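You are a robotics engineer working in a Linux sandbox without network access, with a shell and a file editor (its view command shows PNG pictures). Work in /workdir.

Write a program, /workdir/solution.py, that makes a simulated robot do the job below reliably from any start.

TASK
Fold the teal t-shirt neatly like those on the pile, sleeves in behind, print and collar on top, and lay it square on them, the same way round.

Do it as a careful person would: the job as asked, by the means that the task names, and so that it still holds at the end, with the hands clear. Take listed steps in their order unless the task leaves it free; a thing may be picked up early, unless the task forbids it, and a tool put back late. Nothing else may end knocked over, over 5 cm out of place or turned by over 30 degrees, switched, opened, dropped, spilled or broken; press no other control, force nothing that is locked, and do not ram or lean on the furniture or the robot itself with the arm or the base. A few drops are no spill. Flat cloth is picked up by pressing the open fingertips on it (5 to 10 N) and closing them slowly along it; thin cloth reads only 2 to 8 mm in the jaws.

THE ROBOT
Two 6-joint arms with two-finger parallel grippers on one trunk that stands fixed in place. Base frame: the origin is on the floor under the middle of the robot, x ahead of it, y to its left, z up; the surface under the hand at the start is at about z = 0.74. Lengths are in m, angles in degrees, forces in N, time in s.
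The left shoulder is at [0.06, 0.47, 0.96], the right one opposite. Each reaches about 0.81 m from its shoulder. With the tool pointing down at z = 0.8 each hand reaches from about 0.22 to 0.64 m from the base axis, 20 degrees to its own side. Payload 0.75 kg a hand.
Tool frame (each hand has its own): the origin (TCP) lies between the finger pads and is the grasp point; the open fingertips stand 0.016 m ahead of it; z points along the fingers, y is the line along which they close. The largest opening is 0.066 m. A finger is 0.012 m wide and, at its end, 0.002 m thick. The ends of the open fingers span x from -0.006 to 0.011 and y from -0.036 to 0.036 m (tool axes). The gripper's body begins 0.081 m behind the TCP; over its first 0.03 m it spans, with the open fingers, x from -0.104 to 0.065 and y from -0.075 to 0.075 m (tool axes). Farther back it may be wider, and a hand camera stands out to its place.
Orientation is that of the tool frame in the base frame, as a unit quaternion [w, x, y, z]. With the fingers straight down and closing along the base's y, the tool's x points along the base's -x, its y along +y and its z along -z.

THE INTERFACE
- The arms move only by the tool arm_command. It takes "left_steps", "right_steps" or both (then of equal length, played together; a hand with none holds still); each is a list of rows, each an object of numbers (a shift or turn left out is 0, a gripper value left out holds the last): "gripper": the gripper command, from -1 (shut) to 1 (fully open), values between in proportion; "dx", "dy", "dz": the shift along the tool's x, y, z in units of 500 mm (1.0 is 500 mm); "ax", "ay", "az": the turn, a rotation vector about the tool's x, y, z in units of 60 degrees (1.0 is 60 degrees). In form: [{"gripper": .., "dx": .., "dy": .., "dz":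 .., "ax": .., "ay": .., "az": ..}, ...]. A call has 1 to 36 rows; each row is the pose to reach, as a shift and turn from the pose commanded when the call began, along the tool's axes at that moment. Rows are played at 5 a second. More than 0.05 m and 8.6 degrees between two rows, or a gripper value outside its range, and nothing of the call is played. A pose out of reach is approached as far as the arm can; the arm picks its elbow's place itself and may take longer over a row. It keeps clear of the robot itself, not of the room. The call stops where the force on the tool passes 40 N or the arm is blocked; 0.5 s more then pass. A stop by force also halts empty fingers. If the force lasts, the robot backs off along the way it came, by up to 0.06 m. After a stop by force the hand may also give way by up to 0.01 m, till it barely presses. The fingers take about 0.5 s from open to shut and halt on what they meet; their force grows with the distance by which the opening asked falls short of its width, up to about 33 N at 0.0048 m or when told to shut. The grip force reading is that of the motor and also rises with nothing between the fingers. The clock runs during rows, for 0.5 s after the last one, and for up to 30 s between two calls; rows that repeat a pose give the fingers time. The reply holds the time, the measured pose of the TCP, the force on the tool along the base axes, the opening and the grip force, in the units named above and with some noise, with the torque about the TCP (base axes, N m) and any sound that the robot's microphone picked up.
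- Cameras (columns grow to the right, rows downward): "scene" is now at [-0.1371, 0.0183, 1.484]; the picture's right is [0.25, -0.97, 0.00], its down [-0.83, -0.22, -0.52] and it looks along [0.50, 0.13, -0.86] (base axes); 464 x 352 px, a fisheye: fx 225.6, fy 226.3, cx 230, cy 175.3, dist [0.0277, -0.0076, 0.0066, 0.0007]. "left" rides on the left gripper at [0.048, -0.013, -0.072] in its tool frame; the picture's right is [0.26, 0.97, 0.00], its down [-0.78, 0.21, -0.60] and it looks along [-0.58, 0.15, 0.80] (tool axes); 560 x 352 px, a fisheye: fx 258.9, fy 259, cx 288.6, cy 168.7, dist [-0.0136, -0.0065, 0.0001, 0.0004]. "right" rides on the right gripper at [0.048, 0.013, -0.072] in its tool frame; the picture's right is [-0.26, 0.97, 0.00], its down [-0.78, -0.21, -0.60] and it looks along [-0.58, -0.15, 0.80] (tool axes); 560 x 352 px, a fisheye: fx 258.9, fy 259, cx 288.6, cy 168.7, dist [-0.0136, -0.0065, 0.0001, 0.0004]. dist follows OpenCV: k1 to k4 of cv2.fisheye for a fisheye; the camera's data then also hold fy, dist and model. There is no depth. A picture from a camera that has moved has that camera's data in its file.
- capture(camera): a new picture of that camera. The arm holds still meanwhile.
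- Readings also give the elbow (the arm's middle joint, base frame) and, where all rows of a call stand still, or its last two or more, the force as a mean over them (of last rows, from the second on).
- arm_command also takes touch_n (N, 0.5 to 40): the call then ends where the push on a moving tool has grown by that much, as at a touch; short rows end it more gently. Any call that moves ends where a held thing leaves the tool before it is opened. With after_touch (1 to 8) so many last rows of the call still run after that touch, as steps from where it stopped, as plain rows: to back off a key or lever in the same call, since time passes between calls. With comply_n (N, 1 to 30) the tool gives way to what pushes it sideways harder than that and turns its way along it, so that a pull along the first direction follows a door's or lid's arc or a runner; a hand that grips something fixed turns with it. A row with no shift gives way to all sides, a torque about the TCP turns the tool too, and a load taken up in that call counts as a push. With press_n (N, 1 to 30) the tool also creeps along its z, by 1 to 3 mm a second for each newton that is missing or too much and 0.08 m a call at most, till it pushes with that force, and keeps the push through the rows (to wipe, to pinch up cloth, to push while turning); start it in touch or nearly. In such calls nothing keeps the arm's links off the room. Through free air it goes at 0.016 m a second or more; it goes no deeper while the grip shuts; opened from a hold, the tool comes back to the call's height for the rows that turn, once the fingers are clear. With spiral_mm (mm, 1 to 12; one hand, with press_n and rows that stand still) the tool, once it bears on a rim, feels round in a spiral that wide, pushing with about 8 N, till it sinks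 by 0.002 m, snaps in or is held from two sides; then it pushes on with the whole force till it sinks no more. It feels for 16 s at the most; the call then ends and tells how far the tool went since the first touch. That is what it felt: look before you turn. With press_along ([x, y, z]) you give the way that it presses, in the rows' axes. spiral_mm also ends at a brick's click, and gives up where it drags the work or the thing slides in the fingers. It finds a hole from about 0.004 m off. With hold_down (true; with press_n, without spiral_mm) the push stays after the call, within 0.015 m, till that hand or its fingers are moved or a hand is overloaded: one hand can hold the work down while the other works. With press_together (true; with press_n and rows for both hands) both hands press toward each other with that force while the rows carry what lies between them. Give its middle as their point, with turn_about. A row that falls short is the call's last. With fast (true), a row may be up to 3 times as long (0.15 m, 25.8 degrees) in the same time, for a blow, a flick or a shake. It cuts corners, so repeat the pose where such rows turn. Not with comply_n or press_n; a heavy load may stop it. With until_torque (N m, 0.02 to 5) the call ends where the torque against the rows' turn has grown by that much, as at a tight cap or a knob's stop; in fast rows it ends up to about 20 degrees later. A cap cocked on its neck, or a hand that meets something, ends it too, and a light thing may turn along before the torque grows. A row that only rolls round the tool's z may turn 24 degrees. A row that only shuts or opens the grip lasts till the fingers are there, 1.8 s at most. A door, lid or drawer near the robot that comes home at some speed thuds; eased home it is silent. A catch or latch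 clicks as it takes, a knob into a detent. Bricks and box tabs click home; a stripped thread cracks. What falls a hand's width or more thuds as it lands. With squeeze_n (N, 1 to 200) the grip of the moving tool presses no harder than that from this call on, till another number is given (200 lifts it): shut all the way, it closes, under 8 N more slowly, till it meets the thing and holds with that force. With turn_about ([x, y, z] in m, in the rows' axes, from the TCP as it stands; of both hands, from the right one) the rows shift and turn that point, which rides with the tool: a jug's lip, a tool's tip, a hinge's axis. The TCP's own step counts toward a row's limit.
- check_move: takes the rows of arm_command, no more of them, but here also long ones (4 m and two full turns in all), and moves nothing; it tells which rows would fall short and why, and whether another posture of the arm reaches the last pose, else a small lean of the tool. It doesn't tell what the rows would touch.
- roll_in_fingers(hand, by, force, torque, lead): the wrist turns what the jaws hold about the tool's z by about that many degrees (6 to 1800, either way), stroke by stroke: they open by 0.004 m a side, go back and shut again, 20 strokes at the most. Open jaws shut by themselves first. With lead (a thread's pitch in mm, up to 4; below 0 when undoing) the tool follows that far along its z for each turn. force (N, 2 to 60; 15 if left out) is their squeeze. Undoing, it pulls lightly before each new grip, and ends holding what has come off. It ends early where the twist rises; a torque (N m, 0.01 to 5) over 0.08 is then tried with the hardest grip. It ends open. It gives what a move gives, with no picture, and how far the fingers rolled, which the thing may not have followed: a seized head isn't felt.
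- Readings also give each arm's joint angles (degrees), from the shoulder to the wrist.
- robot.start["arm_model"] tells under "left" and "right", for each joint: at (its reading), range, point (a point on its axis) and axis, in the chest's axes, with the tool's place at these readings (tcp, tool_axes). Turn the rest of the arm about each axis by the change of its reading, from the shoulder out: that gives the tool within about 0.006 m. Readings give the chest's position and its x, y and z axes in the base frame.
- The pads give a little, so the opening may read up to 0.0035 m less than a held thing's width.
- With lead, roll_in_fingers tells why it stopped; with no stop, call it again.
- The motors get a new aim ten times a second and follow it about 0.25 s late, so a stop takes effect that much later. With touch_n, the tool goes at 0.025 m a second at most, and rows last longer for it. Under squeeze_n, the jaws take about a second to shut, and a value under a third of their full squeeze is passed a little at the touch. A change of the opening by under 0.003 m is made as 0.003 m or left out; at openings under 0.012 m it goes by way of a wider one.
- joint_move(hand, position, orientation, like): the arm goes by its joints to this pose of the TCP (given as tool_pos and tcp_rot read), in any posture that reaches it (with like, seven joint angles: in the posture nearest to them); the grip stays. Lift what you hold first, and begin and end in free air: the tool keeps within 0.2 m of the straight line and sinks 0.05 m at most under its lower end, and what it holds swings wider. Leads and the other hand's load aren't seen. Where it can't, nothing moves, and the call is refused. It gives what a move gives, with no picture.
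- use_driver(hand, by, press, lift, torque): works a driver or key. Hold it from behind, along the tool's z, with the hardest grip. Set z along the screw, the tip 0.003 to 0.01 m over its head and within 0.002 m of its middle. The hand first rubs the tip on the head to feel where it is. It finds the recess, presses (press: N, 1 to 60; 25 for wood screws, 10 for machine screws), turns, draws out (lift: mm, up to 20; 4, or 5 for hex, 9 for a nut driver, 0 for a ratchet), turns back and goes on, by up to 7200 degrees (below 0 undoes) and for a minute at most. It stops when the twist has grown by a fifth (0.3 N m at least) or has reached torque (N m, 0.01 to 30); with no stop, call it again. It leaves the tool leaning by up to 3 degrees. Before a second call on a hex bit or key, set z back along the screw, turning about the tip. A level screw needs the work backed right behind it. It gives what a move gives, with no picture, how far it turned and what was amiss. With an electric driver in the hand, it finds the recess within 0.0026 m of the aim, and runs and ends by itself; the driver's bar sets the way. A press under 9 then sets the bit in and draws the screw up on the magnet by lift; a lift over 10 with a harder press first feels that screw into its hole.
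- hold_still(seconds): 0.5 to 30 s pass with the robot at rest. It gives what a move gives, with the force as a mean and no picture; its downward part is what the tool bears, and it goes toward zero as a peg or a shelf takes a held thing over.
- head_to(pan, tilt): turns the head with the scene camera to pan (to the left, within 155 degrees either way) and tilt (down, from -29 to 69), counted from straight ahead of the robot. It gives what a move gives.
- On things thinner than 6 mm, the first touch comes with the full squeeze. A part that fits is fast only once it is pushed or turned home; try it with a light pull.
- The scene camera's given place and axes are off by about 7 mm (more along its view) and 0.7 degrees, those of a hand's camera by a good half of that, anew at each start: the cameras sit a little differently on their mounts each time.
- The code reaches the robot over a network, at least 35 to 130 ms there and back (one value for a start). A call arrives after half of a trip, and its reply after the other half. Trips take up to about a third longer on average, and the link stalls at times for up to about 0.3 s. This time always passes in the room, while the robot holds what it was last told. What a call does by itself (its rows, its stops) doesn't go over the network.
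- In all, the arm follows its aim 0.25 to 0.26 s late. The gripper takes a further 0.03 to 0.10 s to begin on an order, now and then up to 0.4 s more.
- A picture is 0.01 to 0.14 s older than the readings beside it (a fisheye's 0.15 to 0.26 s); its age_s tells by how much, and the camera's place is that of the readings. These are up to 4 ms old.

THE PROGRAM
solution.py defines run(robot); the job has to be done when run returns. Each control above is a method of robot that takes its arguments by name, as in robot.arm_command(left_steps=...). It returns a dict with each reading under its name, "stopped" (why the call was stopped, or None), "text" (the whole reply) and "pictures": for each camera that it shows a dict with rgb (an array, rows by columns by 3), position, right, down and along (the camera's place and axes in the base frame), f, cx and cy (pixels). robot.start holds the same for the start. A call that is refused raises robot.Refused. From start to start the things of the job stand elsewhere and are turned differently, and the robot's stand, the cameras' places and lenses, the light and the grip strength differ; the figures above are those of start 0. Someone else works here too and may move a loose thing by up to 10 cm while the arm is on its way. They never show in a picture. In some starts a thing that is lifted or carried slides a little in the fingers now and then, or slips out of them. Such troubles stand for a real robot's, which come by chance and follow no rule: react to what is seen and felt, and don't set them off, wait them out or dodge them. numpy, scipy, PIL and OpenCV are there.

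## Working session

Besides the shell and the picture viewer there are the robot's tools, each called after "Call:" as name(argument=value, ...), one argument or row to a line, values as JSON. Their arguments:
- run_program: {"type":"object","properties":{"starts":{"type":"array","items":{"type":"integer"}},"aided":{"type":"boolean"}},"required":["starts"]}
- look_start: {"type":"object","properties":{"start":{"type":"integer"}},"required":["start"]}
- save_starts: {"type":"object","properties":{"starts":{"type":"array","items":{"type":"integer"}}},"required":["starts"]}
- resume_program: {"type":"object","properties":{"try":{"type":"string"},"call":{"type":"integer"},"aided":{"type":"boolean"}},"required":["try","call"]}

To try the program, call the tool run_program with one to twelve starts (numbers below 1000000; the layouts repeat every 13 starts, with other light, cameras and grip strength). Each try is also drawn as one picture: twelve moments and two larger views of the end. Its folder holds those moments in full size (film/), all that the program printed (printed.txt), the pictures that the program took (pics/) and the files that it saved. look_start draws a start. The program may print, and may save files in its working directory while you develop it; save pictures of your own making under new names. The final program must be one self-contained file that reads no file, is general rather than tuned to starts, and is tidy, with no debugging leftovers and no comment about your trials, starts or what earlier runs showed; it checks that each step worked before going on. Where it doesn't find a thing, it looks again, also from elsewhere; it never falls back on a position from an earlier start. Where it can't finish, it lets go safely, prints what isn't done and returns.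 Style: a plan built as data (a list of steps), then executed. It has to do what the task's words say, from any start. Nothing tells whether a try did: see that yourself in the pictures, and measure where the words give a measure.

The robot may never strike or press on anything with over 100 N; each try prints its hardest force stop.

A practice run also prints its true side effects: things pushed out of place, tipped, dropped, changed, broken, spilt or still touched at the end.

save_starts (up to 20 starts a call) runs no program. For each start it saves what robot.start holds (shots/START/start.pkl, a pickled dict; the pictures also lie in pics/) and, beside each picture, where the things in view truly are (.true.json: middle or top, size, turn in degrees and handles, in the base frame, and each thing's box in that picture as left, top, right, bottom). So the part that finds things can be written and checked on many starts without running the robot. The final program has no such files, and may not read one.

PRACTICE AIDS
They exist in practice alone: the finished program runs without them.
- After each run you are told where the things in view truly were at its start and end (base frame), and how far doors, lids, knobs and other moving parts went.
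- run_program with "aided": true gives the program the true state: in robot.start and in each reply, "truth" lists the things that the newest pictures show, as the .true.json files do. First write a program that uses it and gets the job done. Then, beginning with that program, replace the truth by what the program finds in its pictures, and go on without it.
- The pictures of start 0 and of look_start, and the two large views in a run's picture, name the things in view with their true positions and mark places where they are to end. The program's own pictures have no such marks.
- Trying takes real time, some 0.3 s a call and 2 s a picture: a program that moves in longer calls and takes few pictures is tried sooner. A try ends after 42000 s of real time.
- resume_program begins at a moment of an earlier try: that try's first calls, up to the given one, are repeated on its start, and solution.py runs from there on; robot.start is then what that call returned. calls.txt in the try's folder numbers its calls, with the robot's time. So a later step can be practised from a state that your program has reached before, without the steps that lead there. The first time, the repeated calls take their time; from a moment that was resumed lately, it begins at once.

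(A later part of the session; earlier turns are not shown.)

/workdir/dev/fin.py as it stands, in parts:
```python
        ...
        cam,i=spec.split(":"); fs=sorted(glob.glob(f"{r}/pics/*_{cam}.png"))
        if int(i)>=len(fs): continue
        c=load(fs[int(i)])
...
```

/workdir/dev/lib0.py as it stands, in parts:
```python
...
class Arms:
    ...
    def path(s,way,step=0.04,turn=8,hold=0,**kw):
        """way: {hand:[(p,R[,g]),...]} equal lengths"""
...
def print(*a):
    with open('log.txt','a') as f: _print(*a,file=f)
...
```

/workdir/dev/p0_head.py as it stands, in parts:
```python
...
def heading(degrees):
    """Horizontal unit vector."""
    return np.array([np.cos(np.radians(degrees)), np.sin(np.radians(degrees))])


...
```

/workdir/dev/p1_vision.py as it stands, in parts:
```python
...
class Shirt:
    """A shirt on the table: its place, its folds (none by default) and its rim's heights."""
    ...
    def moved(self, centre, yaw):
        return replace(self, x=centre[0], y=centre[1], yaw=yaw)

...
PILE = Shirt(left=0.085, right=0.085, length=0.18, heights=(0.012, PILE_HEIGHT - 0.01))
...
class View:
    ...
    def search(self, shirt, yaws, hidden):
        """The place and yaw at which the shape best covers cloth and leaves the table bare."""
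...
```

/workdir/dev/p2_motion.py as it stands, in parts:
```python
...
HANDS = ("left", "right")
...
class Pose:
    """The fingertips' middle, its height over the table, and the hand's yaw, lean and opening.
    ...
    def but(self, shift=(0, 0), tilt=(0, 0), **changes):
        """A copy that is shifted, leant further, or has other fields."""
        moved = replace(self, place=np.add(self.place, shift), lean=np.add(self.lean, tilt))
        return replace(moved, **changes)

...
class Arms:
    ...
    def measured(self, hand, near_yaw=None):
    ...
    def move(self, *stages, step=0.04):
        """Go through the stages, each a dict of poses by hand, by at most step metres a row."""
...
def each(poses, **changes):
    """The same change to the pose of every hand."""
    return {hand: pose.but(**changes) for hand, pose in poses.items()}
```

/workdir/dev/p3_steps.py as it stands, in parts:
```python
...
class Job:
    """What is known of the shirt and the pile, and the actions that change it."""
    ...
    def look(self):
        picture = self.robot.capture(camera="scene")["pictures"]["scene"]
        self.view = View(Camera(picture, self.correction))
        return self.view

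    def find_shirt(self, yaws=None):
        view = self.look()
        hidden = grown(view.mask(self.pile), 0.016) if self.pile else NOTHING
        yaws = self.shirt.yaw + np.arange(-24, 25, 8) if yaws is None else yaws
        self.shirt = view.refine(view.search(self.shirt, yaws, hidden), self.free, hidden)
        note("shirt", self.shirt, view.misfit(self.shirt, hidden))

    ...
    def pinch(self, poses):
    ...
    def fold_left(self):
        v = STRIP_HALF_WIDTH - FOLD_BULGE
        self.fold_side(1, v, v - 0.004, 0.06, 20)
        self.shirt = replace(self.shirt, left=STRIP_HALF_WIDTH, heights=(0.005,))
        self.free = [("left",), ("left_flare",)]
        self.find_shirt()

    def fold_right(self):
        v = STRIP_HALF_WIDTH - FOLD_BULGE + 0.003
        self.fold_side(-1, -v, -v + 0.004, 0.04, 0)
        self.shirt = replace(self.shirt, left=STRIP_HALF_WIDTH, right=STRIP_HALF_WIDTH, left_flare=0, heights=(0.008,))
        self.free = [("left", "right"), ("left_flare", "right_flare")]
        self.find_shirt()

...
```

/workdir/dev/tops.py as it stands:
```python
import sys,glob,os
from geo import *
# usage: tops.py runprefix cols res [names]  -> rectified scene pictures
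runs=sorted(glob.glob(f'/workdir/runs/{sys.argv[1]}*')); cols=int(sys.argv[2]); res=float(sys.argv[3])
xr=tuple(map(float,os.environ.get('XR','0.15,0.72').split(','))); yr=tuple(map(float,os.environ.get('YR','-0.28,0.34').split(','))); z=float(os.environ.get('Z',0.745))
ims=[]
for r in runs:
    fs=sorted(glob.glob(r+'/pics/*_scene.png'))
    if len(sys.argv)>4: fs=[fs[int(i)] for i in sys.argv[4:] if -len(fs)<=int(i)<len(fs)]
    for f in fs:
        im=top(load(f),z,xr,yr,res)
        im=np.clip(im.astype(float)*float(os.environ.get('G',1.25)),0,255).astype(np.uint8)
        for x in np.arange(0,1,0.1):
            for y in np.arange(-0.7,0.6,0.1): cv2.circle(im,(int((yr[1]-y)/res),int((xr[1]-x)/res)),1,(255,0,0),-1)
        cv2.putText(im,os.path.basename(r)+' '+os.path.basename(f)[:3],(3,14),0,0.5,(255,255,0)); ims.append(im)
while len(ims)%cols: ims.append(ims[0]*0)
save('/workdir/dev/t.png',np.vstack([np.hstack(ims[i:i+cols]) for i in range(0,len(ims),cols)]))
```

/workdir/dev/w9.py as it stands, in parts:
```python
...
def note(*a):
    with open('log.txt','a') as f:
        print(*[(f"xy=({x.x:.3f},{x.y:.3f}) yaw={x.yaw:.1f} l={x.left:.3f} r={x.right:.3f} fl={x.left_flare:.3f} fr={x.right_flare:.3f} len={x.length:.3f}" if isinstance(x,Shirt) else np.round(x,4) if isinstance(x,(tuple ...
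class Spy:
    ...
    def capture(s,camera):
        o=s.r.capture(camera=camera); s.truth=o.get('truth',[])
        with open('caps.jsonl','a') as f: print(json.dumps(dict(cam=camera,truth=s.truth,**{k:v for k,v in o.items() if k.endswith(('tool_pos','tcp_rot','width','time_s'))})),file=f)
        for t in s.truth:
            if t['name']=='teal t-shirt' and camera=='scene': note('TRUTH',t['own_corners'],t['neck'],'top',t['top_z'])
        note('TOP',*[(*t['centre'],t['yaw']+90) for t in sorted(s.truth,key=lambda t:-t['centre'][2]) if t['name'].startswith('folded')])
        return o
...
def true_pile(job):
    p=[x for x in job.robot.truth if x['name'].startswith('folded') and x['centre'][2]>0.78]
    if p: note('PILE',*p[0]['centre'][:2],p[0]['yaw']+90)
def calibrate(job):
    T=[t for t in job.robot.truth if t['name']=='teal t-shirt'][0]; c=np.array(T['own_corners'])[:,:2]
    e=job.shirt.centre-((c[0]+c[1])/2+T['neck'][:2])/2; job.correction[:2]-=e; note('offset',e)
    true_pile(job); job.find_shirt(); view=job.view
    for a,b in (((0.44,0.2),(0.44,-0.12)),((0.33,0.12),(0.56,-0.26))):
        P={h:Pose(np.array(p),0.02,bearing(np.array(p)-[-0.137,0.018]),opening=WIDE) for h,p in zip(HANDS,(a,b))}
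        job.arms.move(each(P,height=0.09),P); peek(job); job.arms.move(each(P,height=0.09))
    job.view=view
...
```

View /workdir/dev/t.png

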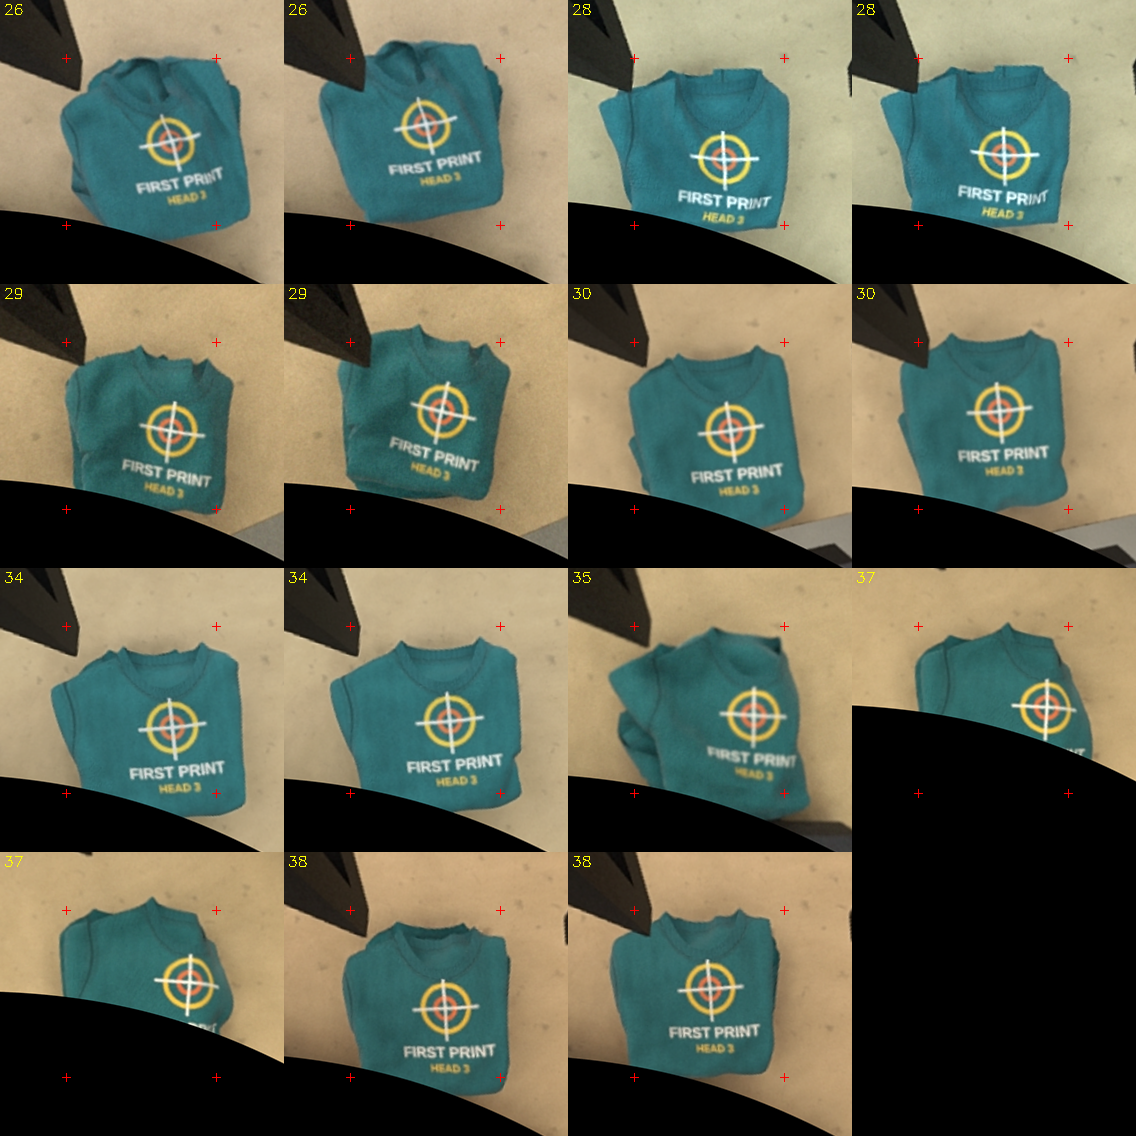

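```bash
cd /workdir
grep -n "def half_fold" -A22 dev/e7.py; for s in 7 0 1 2 3; do echo == $s; grep -i "variant\|truth\|corn" runs/008_start$s/log.txt | sed -n '1p;6,7p' | cut -c1-200; done; for s in 26 28 30 34 38; do grep TRUTH runs/009_start$s/log.txt | sed -n '8,9p'; done
```

```text
28:def half_fold(A,o,yaw,H,S,travel,vv):
29-    u,v=R2(yaw).T; mid=o+u*0.18
30-    P={'left':mid+v*vv,'right':mid-v*vv}; B={'left':ori(yaw-90,35,yaw-90),'right':ori(yaw+90,35,yaw+90)}; T={'left':v*0.003,'right':-v*0.003}
31-    pinch(A,{h:(P[h],B[h]) for h in HANDS},0.04,n=1,base=0.003)
32-    def at(s,z,l=0,g=None): return {h:W(P[h]+T[h]+u*s,z,tilt(B[h],l,u),g) for h in HANDS}
33-    def go(*ws,**k): A.path({h:[w[h] for w in ws] for h in HANDS},**k)
34-    go(at(0,0.03),at(S,H+0.01),step=0.03); A.show('top'); truth(A)
35-    go(at(S-travel*0.7,H),step=0.025); truth(A)
36-    go(at(S-travel+0.02,0.04),at(S-travel,0.014),step=0.025); A.show('down')
37-    edge=np.mean([(A.meas(h)[0]+A.meas(h)[1]@TIP)[:2] for h in HANDS],0)
38-    go(at(S-travel,0.014,0,gv(0.024)),at(S-travel-0.005,0.07,-5),step=0.04)
39-    return (mid+u*(S-travel) if MOCK else edge)-u*0.012
40-def piletop(A):
41-    p=[x for x in A.r.capture(camera='scene').get('truth',[]) if x['name'].startswith('folded') and x['centre'][2]>0.78]
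42-    if p: print('TOP',p[0]['centre'],p[0]['yaw']+90)
43-    return p
44-def main(robot):
45-    A=Arms(robot); t0=time.time()
46-    robot.head_to(pan=-10,tilt=52)
47-    t=truth(A); o,yaw=fit(t,[0,1,2,3,4]); k=layout(t)
48-    #   H, S, travel, v | drag height, opening, inside, angle
49-    V={0:(0.08,0.02,0.29,0.063, 0.085,0.06,0.015,42),
50-       1:(0.10,0.03,0.29,0.063, 0.075,0.06,0.015,42),
== 7
TRUTH [[0.215, 0.069, 0.742], [0.262, -0.228, 0.742], [0.577, -0.259, 0.743], [0.504, 0.196, 0.743]] [0.619, -0.019, 0.742] top 0.749 open 1.0
TRUTH [[0.345, 0.048, 0.742], [0.338, -0.029, 0.742], [0.638, 0.056, 0.745], [0.646, -0.014, 0.741]] [0.718, 0.014, 0.742] top 0.765 open 0.55
TRUTH [[0.409, 0.051, 0.742], [0.404, -0.033, 0.742], [0.619, 0.064, 0.745], [0.631, -0.008, 0.741]] [0.703, 0.023, 0.742] top 0.824 open 0.44
== 0
TRUTH [[0.192, 0.142, 0.742], [0.252, -0.153, 0.742], [0.567, -0.171, 0.743], [0.476, 0.281, 0.743]] [0.599, 0.071, 0.742] top 0.749 open 1.0
TRUTH [[0.336, 0.057, 0.742], [0.342, -0.046, 0.741], [0.637, 0.061, 0.745], [0.624, 0.044, 0.749]] [0.707, 0.011, 0.754] top 0.776 open 0.53
TRUTH [[0.395, 0.068, 0.742], [0.388, -0.037, 0.742], [0.62, 0.065, 0.745], [0.609, 0.048, 0.751]] [0.697, 0.014, 0.742] top 0.83 open 0.46
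== 1
TRUTH [[0.244, 0.206, 0.742], [0.252, -0.095, 0.742], [0.56, -0.166, 0.743], [0.547, 0.294, 0.743]] [0.633, 0.066, 0.742] top 0.749 open 1.0
TRUTH [[0.348, 0.045, 0.742], [0.341, -0.034, 0.742], [0.644, 0.051, 0.751], [0.65, 0.047, 0.754]] [0.715, 0.03, 0.742] top 0.774 open 0.53
TRUTH [[0.436, 0.052, 0.742], [0.43, -0.03, 0.741], [0.616, 0.057, 0.751], [0.622, 0.051, 0.751]] [0.695, 0.019, 0.742] top 0.85 open 0.4
== 2
TRUTH [[0.241, 0.195, 0.742], [0.198, -0.103, 0.742], [0.49, -0.226, 0.743], [0.556, 0.23, 0.743]] [0.601, -0.01, 0.742] top 0.749 open 1.0
TRUTH [[0.334, 0.055, 0.742], [0.334, -0.02, 0.742], [0.647, 0.061, 0.746], [0.625, -0.032, 0.743]] [0.71, 0.002, 0.742] top 0.761 open 0.55
TRUTH [[0.453, 0.062, 0.742], [0.453, -0.02, 0.741], [0.606, 0.059, 0.748], [0.561, -0.017, 0.741]] [0.676, 0.0, 0.742] top 0.871 open 0.34
== 3
TRUTH [[0.274, 0.117, 0.742], [0.263, -0.184, 0.742], [0.566, -0.275, 0.743], [0.583, 0.185, 0.743]] [0.654, -0.048, 0.742] top 0.749 open 1.0
TRUTH [[0.339, 0.044, 0.742], [0.351, -0.02, 0.742], [0.649, 0.07, 0.745], [0.641, -0.026, 0.742]] [0.717, 0.021, 0.742] top 0.76 open 0.53
TRUTH [[0.497, 0.062, 0.742], [0.511, -0.037, 0.742], [0.562, 0.045, 0.741], [0.545, 0.023, 0.75]] [0.647, 0.044, 0.742] top 0.913 open 0.25
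TRUTH [[0.329, 0.038, 0.742], [0.352, -0.001, 0.742], [0.634, 0.056, 0.745], [0.634, -0.024, 0.741]] [0.704, 0.012, 0.742] top 0.77
TRUTH [[0.357, 0.127, 0.755], [0.382, -0.012, 0.742], [0.386, -0.003, 0.742], [0.387, 0.019, 0.741]] [0.448, 0.008, 0.742] top 0.787
TRUTH [[0.331, 0.056, 0.742], [0.328, 0.003, 0.741], [0.642, 0.06, 0.745], [0.626, -0.036, 0.741]] [0.701, -0.005, 0.742] top 0.76
TRUTH [[0.377, 0.057, 0.741], [0.417, -0.049, 0.745], [0.403, 0.035, 0.754], [0.399, 0.021, 0.754]] [0.437, -0.008, 0.742] top 0.78
TRUTH [[0.348, 0.041, 0.742], [0.336, -0.015, 0.742], [0.644, 0.047, 0.755], [0.635, 0.057, 0.754]] [0.712, 0.007, 0.742] top 0.768
TRUTH [[0.376, 0.063, 0.744], [0.369, -0.01, 0.741], [0.353, 0.041, 0.745], [0.361, 0.071, 0.766]] [0.439, -0.007, 0.742] top 0.778
TRUTH [[0.333, 0.079, 0.742], [0.328, -0.008, 0.742], [0.644, 0.025, 0.753], [0.625, -0.016, 0.741]] [0.704, -0.004, 0.742] top 0.763
TRUTH [[0.374, 0.087, 0.741], [0.387, -0.012, 0.741], [0.392, 0.026, 0.746], [0.394, 0.051, 0.745]] [0.446, 0.004, 0.742] top 0.779
TRUTH [[0.338, 0.056, 0.742], [0.333, 0.003, 0.742], [0.65, 0.05, 0.747], [0.629, -0.02, 0.741]] [0.706, -0.008, 0.742] top 0.761
TRUTH [[0.336, 0.06, 0.741], [0.347, 0.0, 0.741], [0.386, 0.045, 0.747], [0.374, 0.019, 0.741]] [0.44, 0.002, 0.742] top 0.783
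```

```bash
cd /workdir; for s in 7 0 6 1 4 9 12 2 5 8 3 10; do echo == $s $(grep variant runs/008_start$s/log.txt| cut -c1-40); grep "TRUTH" runs/008_start$s/log.txt | sed -n '5,8p' | python3 -c "
import sys,re
for l in sys.stdin:
    n=list(map(float,re.findall(r'-?\d+\.\d+',l))); print('  hem',n[0],n[3],'z',n[2],n[5],'neck',n[12],'top',n[15],end=' |')
print()"; done
```

```text
== 7 variant 7 (0.06, 0.03, 0.3, 0.063, 0.085
  hem 0.345 0.338 z 0.742 0.742 neck 0.718 top 0.765 |  hem 0.409 0.404 z 0.742 0.742 neck 0.703 top 0.824 |  hem 0.289 0.269 z 0.742 0.742 neck 0.52 top 0.811 |
== 0 variant 0 (0.08, 0.02, 0.29, 0.063, 0.08
  hem 0.336 0.342 z 0.742 0.741 neck 0.707 top 0.776 |  hem 0.395 0.388 z 0.742 0.742 neck 0.697 top 0.83 |  hem 0.325 0.316 z 0.742 0.742 neck 0.504 top 0.834 |
== 6 variant 6 (0.08, 0.04, 0.31, 0.07, 0.1,
  hem 0.336 0.326 z 0.742 0.742 neck 0.707 top 0.761 |  hem 0.416 0.407 z 0.742 0.742 neck 0.691 top 0.842 |  hem 0.306 0.303 z 0.742 0.742 neck 0.497 top 0.833 |
== 1 variant 1 (0.1, 0.03, 0.29, 0.063, 0.075
  hem 0.348 0.341 z 0.742 0.742 neck 0.715 top 0.774 |  hem 0.436 0.43 z 0.742 0.741 neck 0.695 top 0.85 |  hem 0.339 0.319 z 0.742 0.741 neck 0.504 top 0.852 |
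== 4 variant 4 (0.1, 0.03, 0.29, 0.07, 0.085,
  hem 0.343 0.335 z 0.742 0.742 neck 0.712 top 0.774 |  hem 0.417 0.415 z 0.742 0.742 neck 0.691 top 0.848 |  hem 0.353 0.348 z 0.742 0.742 neck 0.494 top 0.852 |
== 9 variant 9 (0.1, 0.04, 0.3, 0.058, 0.12,
  hem 0.341 0.332 z 0.742 0.742 neck 0.713 top 0.771 |  hem 0.453 0.436 z 0.742 0.742 neck 0.694 top 0.856 |  hem 0.361 0.356 z 0.741 0.742 neck 0.501 top 0.846 |
== 12 variant 12 (0.1, 0.04, 0.3, 0.063, 0.095
  hem 0.351 0.337 z 0.742 0.742 neck 0.715 top 0.766 |  hem 0.455 0.448 z 0.741 0.742 neck 0.698 top 0.864 |  hem 0.338 0.335 z 0.742 0.741 neck 0.504 top 0.849 |  hem 0.323 0.304 z 0.741 0.741 neck 0.45 top 0.778 |
== 2 variant 2 (0.12, 0.04, 0.29, 0.063, 0.1,
  hem 0.334 0.334 z 0.742 0.742 neck 0.71 top 0.761 |  hem 0.453 0.453 z 0.742 0.741 neck 0.676 top 0.871 |  hem 0.34 0.336 z 0.742 0.742 neck 0.484 top 0.868 |  hem 0.324 0.323 z 0.741 0.741 neck 0.451 top 0.777 |
== 5 variant 5 (0.12, 0.04, 0.29, 0.07, 0.075
  hem 0.342 0.335 z 0.742 0.742 neck 0.714 top 0.771 |  hem 0.469 0.471 z 0.742 0.741 neck 0.676 top 0.883 |  hem 0.336 0.334 z 0.742 0.741 neck 0.486 top 0.873 |  hem 0.323 0.319 z 0.741 0.741 neck 0.454 top 0.777 |
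== 8 variant 8 (0.12, 0.04, 0.29, 0.058, 0.08
  hem 0.351 0.332 z 0.742 0.742 neck 0.712 top 0.773 |  hem 0.478 0.457 z 0.742 0.742 neck 0.679 top 0.874 |  hem 0.361 0.345 z 0.741 0.741 neck 0.487 top 0.87 |  hem 0.348 0.335 z 0.741 0.741 neck 0.46 top 0.774 |
== 3 variant 3 (0.14, 0.05, 0.27, 0.063, 0.08
  hem 0.339 0.351 z 0.742 0.742 neck 0.717 top 0.76 |  hem 0.497 0.511 z 0.742 0.742 neck 0.647 top 0.913 |  hem 0.385 0.412 z 0.742 0.742 neck 0.49 top 0.893 |  hem 0.384 0.411 z 0.741 0.741 neck 0.478 top 0.779 |
== 10 variant 10 (0.14, 0.05, 0.29, 0.07, 0.07
  hem 0.342 0.341 z 0.742 0.742 neck 0.716 top 0.764 |  hem 0.515 0.498 z 0.742 0.742 neck 0.68 top 0.895 |  hem 0.42 0.413 z 0.743 0.746 neck 0.492 top 0.885 |  hem 0.405 0.405 z 0.745 0.745 neck 0.474 top 0.775 |
```

```bash
cd /workdir/dev; grep -h offset ../runs/009*/log.txt | tr '\n' ' '; python3 - <<'E'
s=open('w9.py').read()
head=s[:s.index('def calibrate(job)')]
open('wbase.py','w').write(head)
E
cat > x1.py <<'E'
OFF={(0.344,-0.401):26,(0.363,-0.419):34,(0.357,-0.362):28,(0.321,-0.411):35,(0.348,-0.386):27}
def setup(robot):
    job=Job(Spy(robot)); pic=job.robot.capture(camera='scene')['pictures']['scene']
    p=max([x for x in job.robot.truth if x['name'].startswith('folded')],key=lambda t:t['centre'][2])
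    s=min(OFF.items(),key=lambda kv:np.hypot(kv[0][0]-p['centre'][0],kv[0][1]-p['centre'][1]))[1]
    job.correction[:2]=-np.array(OFFS[s]); true_pile(job)
    job.pile=PILE.moved(np.array(p['centre'][:2])-0.0124*heading(p['yaw']+90),p['yaw']+90)
    return job,s
def brief(job,tag):
    job.robot.capture(camera='scene'); t=[t for t in job.robot.truth if t['name']=='teal t-shirt'][0]; c=np.array(t['own_corners'])
    print(tag,'hem',c[:2,0],'neck',t['neck'][0],'top',t['top_z'],'tip',np.round(job.arms.measured('right').place[0],3))
def tuck(job,u,path,opening=0.04,v=0.063,fast=False,tag=''):
    shirt,arms=job.shirt,job.arms
    grips={hand:Pose(shirt.at(u,sign*v),0.003,shirt.yaw-90*sign,-35*sign*shirt.across,opening) for hand,sign in zip(HANDS,(1,-1))}
    held=job.pinch(grips)
    held={hand:held[hand].but(shift=shirt.across*0.003*sign) for hand,sign in zip(HANDS,(1,-1))}
    def at(along,height,lean=0,opening=0): return each(held,shift=shirt.up*along,height=height,opening=opening,tilt=shirt.up*lean)
    arms.move(*[at(*p) for p in path],step=0.03)
    a,h,*l=path[-1]; l=l[0] if l else 0
    arms.move(at(a,h,l,0.024),at(a-0.005,0.07,l,0.024),{hand:Pose(np.array([0.44,0.17*sign]),0.12,-90*sign,(0,-25*sign)) for hand,sign in zip(HANDS,(1,-1))})
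    brief(job,tag)
def run(robot):
    job,s=setup(robot)
    job.shirt=Shirt(0.52,0.015,0,0.086,0.086,heights=(0.008,)); job.free=[("left","right"),("left_flare","right_flare")]; job.find_shirt()
    try:
        tuck(job,0.085,[(0,0.03),(0.07,0.085),(-0.03,0.08),(-0.08,0.02)],tag='one')
        job.shirt=replace(job.shirt,length=0.30); job.free=[("left","right"),("length",)]; job.find_shirt()
        x=job.shirt.at(0.195,0)[0]; print('pinch x',round(x,3),'len',round(job.shirt.length,3))
        tuck(job,0.195,[(0,0.03),(0.02,0.10),(0.34-x,0.09),(0.28-x,0.04),(0.265-x,0.014)],tag='two')
    except (Trouble,robot.Refused) as e: print('ABORT',str(e)[-110:]); note(traceback.format_exc())
E
python3 - <<'E'
import re,glob
o={}
for r in glob.glob('/workdir/runs/009*'):
    m=re.search(r'offset \[(.*)\]',open(r+'/log.txt').read()); o[int(r.split('start')[1])]=list(map(float,m.group(1).split()))
open('/workdir/dev/wbase.py','a').write(f'OFFS={o}\n')
E
cat p0_head.py p1_vision.py p2_motion.py p3_steps.py wbase.py x1.py > ../solution.py; python3 -c "exec(open('/workdir/solution.py').read())"; sed -n 38p ../runs/009_start26/calls.txt; sed -n 38p ../runs/009_start28/calls.txt
```

```text
offset [0.0119 0.0054] offset [0.0143 0.0115] offset [ 0.003 -0.004] offset [0.0042 0.0066] offset [0.0068 0.0118] offset [0.0114 0.0042] offset [0.0037 0.0175] offset [0.0039 0.0129] offset [0.0055 0.011 ] offset [0.0073 0.0136] offset [ 0.0165 -0.0053] offset [-0.0086  0.0075] 38 73.8 s capture
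38 73.5 s capture
```

Call:
resume_program(
  try="009_start34",
  call=38,
  aided=true,
)

```text
start 34: the program ran to its end; ended at 122 s after 19 calls; force stops 0; side effects: none; picture: runs/010_start34/film.png
truly, at the start (base frame, m): teal t-shirt middle [0.433, -0.077, 0.742], its own corners (two of the hem, then the upper outer ends) [[0.211, 0.048, 0.742], [0.247, -0.251, 0.742], [0.561, -0.293, 0.743], [0.505, 0.164, 0.743]], the middle of its top edge [0.612, -0.055, 0.742], 100% lying open; folded teal t-shirt middle [0.363, -0.419, 0.791], turned -71.0 degrees; folded teal t-shirt middle [0.361, -0.41, 0.77], turned -70.0 degrees; folded teal t-shirt middle [0.358, -0.418, 0.75], turned -72.0 degrees
truly, at the end (base frame, m): teal t-shirt middle [0.338, 0.017, 0.758], its own corners (two of the hem, then the upper outer ends) [[0.355, 0.075, 0.766], [0.343, -0.028, 0.75], [0.392, 0.028, 0.749], [0.367, 0.006, 0.741]], the middle of its top edge [0.449, -0.004, 0.742], 30% lying open; folded teal t-shirt middle [0.363, -0.419, 0.791], turned -71.0 degrees; folded teal t-shirt middle [0.361, -0.41, 0.77], turned -70.0 degrees; folded teal t-shirt middle [0.358, -0.418, 0.75], turned -72.0 degrees
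one hem [0.359 0.354] neck 0.614 top 0.784 tip 0.435
pinch x 0.418 len 0.306
two hem [0.355 0.343] neck 0.449 top 0.787 tip 0.436
```

Call:
resume_program(
  try="009_start26",
  call=38,
  aided=true,
)

```text
start 26: the program ran to its end; ended at 139 s after 31 calls; force stops 0; side effects: none; picture: runs/011_start26/film.png
truly, at the start (base frame, m): teal t-shirt middle [0.423, 0.035, 0.742], its own corners (two of the hem, then the upper outer ends) [[0.192, 0.142, 0.742], [0.252, -0.153, 0.742], [0.567, -0.171, 0.743], [0.476, 0.281, 0.743]], the middle of its top edge [0.599, 0.071, 0.742], 100% lying open; folded teal t-shirt middle [0.344, -0.401, 0.791], turned -78.0 degrees; folded teal t-shirt middle [0.343, -0.392, 0.77], turned -76.0 degrees; folded teal t-shirt middle [0.34, -0.399, 0.75], turned -79.0 degrees
truly, at the end (base frame, m): teal t-shirt middle [0.326, 0.006, 0.755], its own corners (two of the hem, then the upper outer ends) [[0.322, 0.055, 0.742], [0.343, -0.031, 0.743], [0.384, 0.04, 0.745], [0.386, -0.026, 0.741]], the middle of its top edge [0.453, -0.005, 0.742], 34% lying open; folded teal t-shirt middle [0.344, -0.401, 0.791], turned -78.0 degrees; folded teal t-shirt middle [0.343, -0.392, 0.77], turned -76.0 degrees; folded teal t-shirt middle [0.34, -0.399, 0.75], turned -79.0 degrees
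one hem [0.312 0.394] neck 0.61 top 0.791 tip 0.434
pinch x 0.412 len 0.306
two hem [0.322 0.343] neck 0.453 top 0.791 tip 0.434
```

```bash
ls -la --time-style=full-iso /workdir/runs | tail -20 | cut -c30-
```

```text
6 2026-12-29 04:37:17.384967487 +0000 008_start5
6 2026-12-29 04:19:16.509016027 +0000 008_start6
6 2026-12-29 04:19:27.257015545 +0000 008_start7
6 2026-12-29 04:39:07.092962560 +0000 008_start8
6 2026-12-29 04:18:17.353018684 +0000 008_start9
6 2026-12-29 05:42:04.524792919 +0000 009_start26
6 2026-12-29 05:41:48.448793641 +0000 009_start27
6 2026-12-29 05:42:58.556790493 +0000 009_start28
6 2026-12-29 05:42:27.004791910 +0000 009_start29
6 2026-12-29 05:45:26.616783844 +0000 009_start30
6 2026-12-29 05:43:08.028790068 +0000 009_start31
6 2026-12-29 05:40:19.376797641 +0000 009_start32
6 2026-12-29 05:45:00.764785005 +0000 009_start34
6 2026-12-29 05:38:37.836802202 +0000 009_start35
6 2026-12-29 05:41:43.080793882 +0000 009_start36
6 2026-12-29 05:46:37.524780659 +0000 009_start37
6 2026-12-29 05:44:26.180786558 +0000 009_start38
6 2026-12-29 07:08:50.964559104 +0000 010_start34
6 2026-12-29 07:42:17.968468972 +0000 011_start26
6 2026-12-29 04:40:31.444958771 +0000 x
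```

```bash
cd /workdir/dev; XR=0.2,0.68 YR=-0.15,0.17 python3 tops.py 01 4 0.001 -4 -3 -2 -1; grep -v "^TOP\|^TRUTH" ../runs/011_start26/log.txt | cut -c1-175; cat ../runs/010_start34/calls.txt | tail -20
```

```text
PILE 0.344 -0.401 12.0
shirt xy=(0.519,0.009) yaw=2.9 l=0.081 r=0.081 fl=0.013 fr=0.013 len=0.385 [9.596e-01 2.000e-04]
 t=76.0 l aim=[0.408 0.067] h=0.018 err=[ 2  1 11] Fz=3.4 w=0.0396 r aim=[ 0.414 -0.059] h=0.018 err=[ 0 -2  7] Fz=4.0 w=0.0403
 t=77.0 l aim=[0.406 0.066] h=-0.006 err=[ 4  1 16] Fz=10.3 w=0.0396 r aim=[ 0.415 -0.057] h=-0.006 err=[ 1 -3  8] Fz=5.5 w=0.0403
 t=82.6 l aim=[0.406 0.066] h=-0.006 err=[ 6  0 16] Fz=8.1 w=0.004 r aim=[ 0.415 -0.057] h=-0.006 err=[3 0 8] Fz=2.9 w=0.0
 t=84.4 l aim=[0.406 0.066] h=0.040 err=[2 3 1] Fz=-5.9 w=0.04 r aim=[ 0.415 -0.057] h=0.040 err=[ 1 -1  0] Fz=-7.1 w=0.04
 t=85.7 l aim=[0.408 0.067] h=0.018 err=[ 0  0 13] Fz=3.7 w=0.04 r aim=[ 0.414 -0.059] h=0.018 err=[ 3  2 14] Fz=2.8 w=0.04
 t=86.7 l aim=[0.408 0.066] h=-0.008 err=[ 2 -1 17] Fz=10.7 w=0.04 r aim=[ 0.412 -0.062] h=-0.008 err=[ 5  3 14] Fz=3.2 w=0.04
 t=88.7 l aim=[0.408 0.066] h=-0.008 err=[ 4 -2 18] Fz=8.5 w=0.004 r aim=[ 0.412 -0.062] h=-0.008 err=[ 4  3 12] Fz=2.7 w=0.0
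 t=90.5 l aim=[0.408 0.066] h=0.040 err=[0 3 0] Fz=-6.3 w=0.04 r aim=[ 0.412 -0.062] h=0.040 err=[ 0  0 -2] Fz=-6.4 w=0.04
 t=91.7 l aim=[0.408 0.067] h=0.018 err=[ 1  1 13] Fz=3.8 w=0.04 r aim=[ 0.414 -0.059] h=0.018 err=[ 0 -1  9] Fz=4.0 w=0.04
 t=92.7 l aim=[0.407 0.066] h=-0.010 err=[ 3  0 19] Fz=11.9 w=0.04 r aim=[ 0.415 -0.058] h=-0.010 err=[ 0 -2 10] Fz=6.0 w=0.04
 t=98.4 l aim=[0.407 0.066] h=-0.010 err=[ 5 -1 19] Fz=8.2 w=0.0061 r aim=[ 0.415 -0.058] h=-0.010 err=[ 1  1 10] Fz=4.0 w=0.0036
 t=101.5 l aim=[0.328 0.066] h=0.020 err=[ 5  0 13] Fz=3.5 w=0.004 r aim=[ 0.335 -0.066] h=0.020 err=[ 5  3 12] Fz=4.6 w=0.0036
 t=104.8 l aim=[0.44 0.17] h=0.120 err=[-6  2  6] Fz=-0.2 w=0.0403 r aim=[ 0.44 -0.17] h=0.120 err=[-6  0 -1] Fz=-3.9 w=0.0403
shirt xy=(0.450,0.002) yaw=2.4 l=0.083 r=0.083 fl=0.013 fr=0.013 len=0.306 [0.9175 0.001 ]
 t=107.1 l aim=[0.41  0.064] h=0.018 err=[-3  5  9] Fz=4.4 w=0.0403 r aim=[ 0.415 -0.062] h=0.018 err=[-1 -2  9] Fz=3.4 w=0.0403
 t=108.1 l aim=[0.412 0.059] h=-0.006 err=[ 2  1 15] Fz=10.3 w=0.0403 r aim=[ 0.416 -0.06 ] h=-0.006 err=[ 0 -2 10] Fz=5.4 w=0.0403
 t=113.7 l aim=[0.412 0.059] h=-0.006 err=[ 4 -1 15] Fz=5.2 w=0.0043 r aim=[ 0.416 -0.06 ] h=-0.006 err=[ 2 -1 10] Fz=3.2 w=0.0011
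 t=115.5 l aim=[0.412 0.059] h=0.040 err=[ 0  3 -1] Fz=-7.2 w=0.0403 r aim=[ 0.416 -0.06 ] h=0.040 err=[ 0 -1 -1] Fz=-5.7 w=0.04
 t=116.7 l aim=[0.41  0.064] h=0.018 err=[ 0  0 12] Fz=3.6 w=0.0403 r aim=[ 0.415 -0.062] h=0.018 err=[ 4  2 13] Fz=3.9 w=0.04
 t=117.8 l aim=[0.409 0.063] h=-0.008 err=[ 0 -1 16] Fz=10.7 w=0.0403 r aim=[ 0.411 -0.065] h=-0.008 err=[ 5  2 13] Fz=3.1 w=0.04
 t=123.4 l aim=[0.409 0.063] h=-0.008 err=[ 2 -2 16] Fz=7.1 w=0.0065 r aim=[ 0.411 -0.065] h=-0.008 err=[ 5  2 12] Fz=1.7 w=0.0
 t=124.8 l aim=[0.409 0.063] h=0.040 err=[-2  2 -1] Fz=-6.6 w=0.0403 r aim=[ 0.411 -0.065] h=0.040 err=[ 1  0 -1] Fz=-5.7 w=0.04
 t=126.0 l aim=[0.41  0.064] h=0.018 err=[-1  1  9] Fz=4.6 w=0.0403 r aim=[ 0.415 -0.062] h=0.018 err=[-3 -1  8] Fz=4.5 w=0.04
 t=127.1 l aim=[0.411 0.062] h=-0.010 err=[ 2 -2 17] Fz=11.3 w=0.0403 r aim=[ 0.418 -0.061] h=-0.010 err=[-1  0 10] Fz=6.1 w=0.04
 t=132.7 l aim=[0.411 0.062] h=-0.010 err=[ 4 -3 18] Fz=7.6 w=0.0065 r aim=[ 0.418 -0.061] h=-0.010 err=[0 1 9] Fz=3.8 w=0.0029
 t=136.1 l aim=[0.262 0.06 ] h=0.014 err=[ 8  1 12] Fz=3.1 w=0.0061 r aim=[ 0.268 -0.072] h=0.014 err=[ 8  3 11] Fz=3.7 w=0.0029
 t=139.2 l aim=[0.44 0.17] h=0.120 err=[-6  4  8] Fz=1.3 w=0.0403 r aim=[ 0.44 -0.17] h=0.120 err=[-6 -2  7] Fz=0.8 w=0.04
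38 74.7 s capture
39 74.9 s capture
40 75.0 s capture
41 77.1 s arm_command
42 78.2 s arm_command
43 83.8 s arm_command
44 90.3 s arm_command
45 91.5 s arm_command
46 92.6 s arm_command
47 98.2 s arm_command
48 101.3 s arm_command
49 104.6 s arm_command
50 104.8 s capture
51 104.9 s capture
52 106.9 s arm_command
53 108.0 s arm_command
54 110.0 s arm_command
55 113.5 s arm_command
56 121.7 s arm_command
57 121.8 s capture
```

View /workdir/dev/t.png

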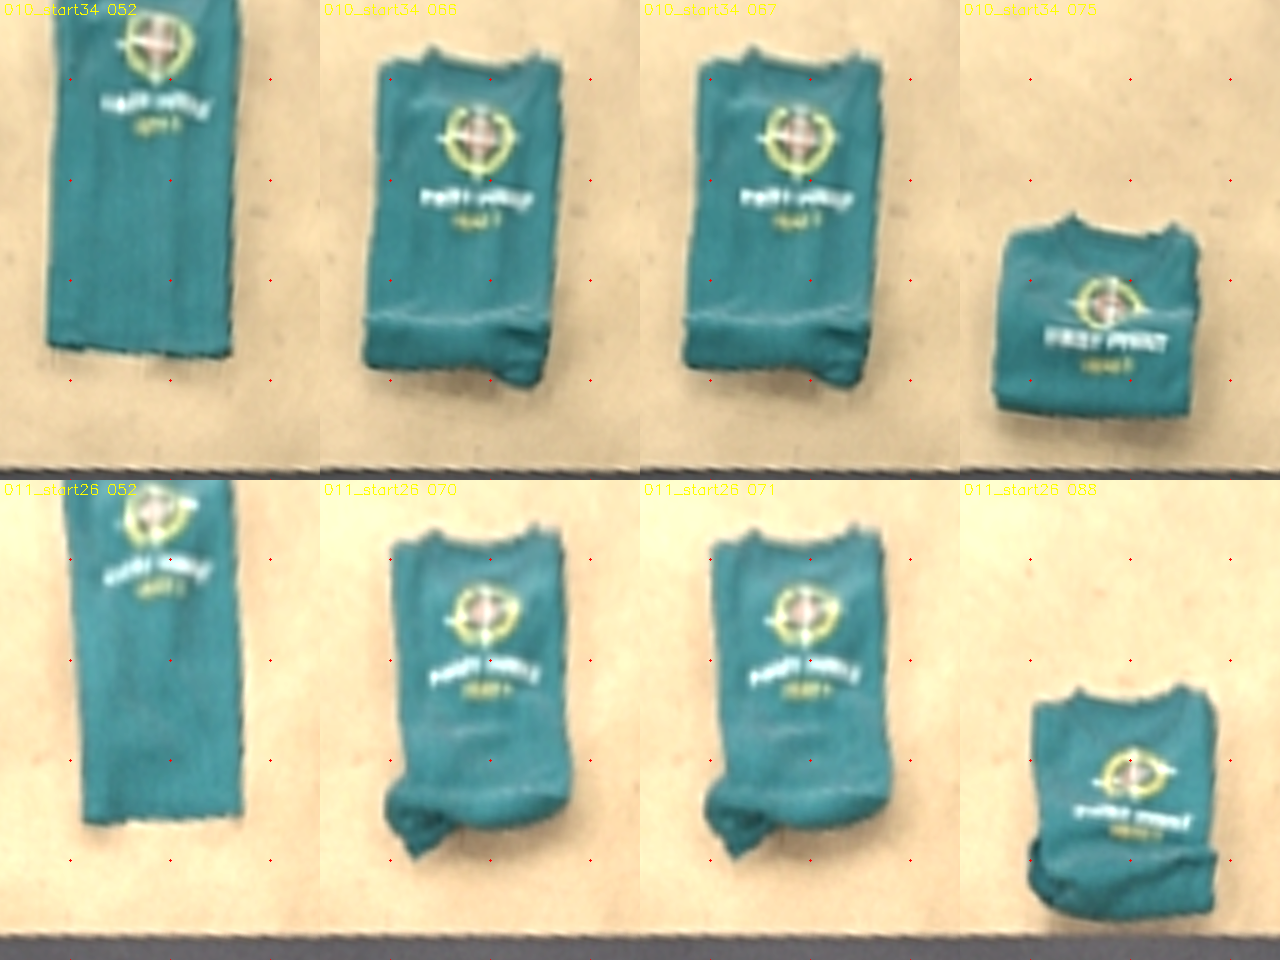

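```bash
cd /workdir/dev; python3 - <<'E'
s=open('fin.py').read()
s=s.replace("if int(i)>=len(fs): continue","if int(i)>=len(fs) or -int(i)>len(fs): continue")
open('fin.py','w').write(s)
E
RES=0.0012 H=0.17 python3 fin.py 008 4 right:-1; cp t.png t2.png;  XR=0.2,0.52 YR=-0.16,0.18 python3 tops.py 008 4 0.0012 7
```

```text
(no output)
```

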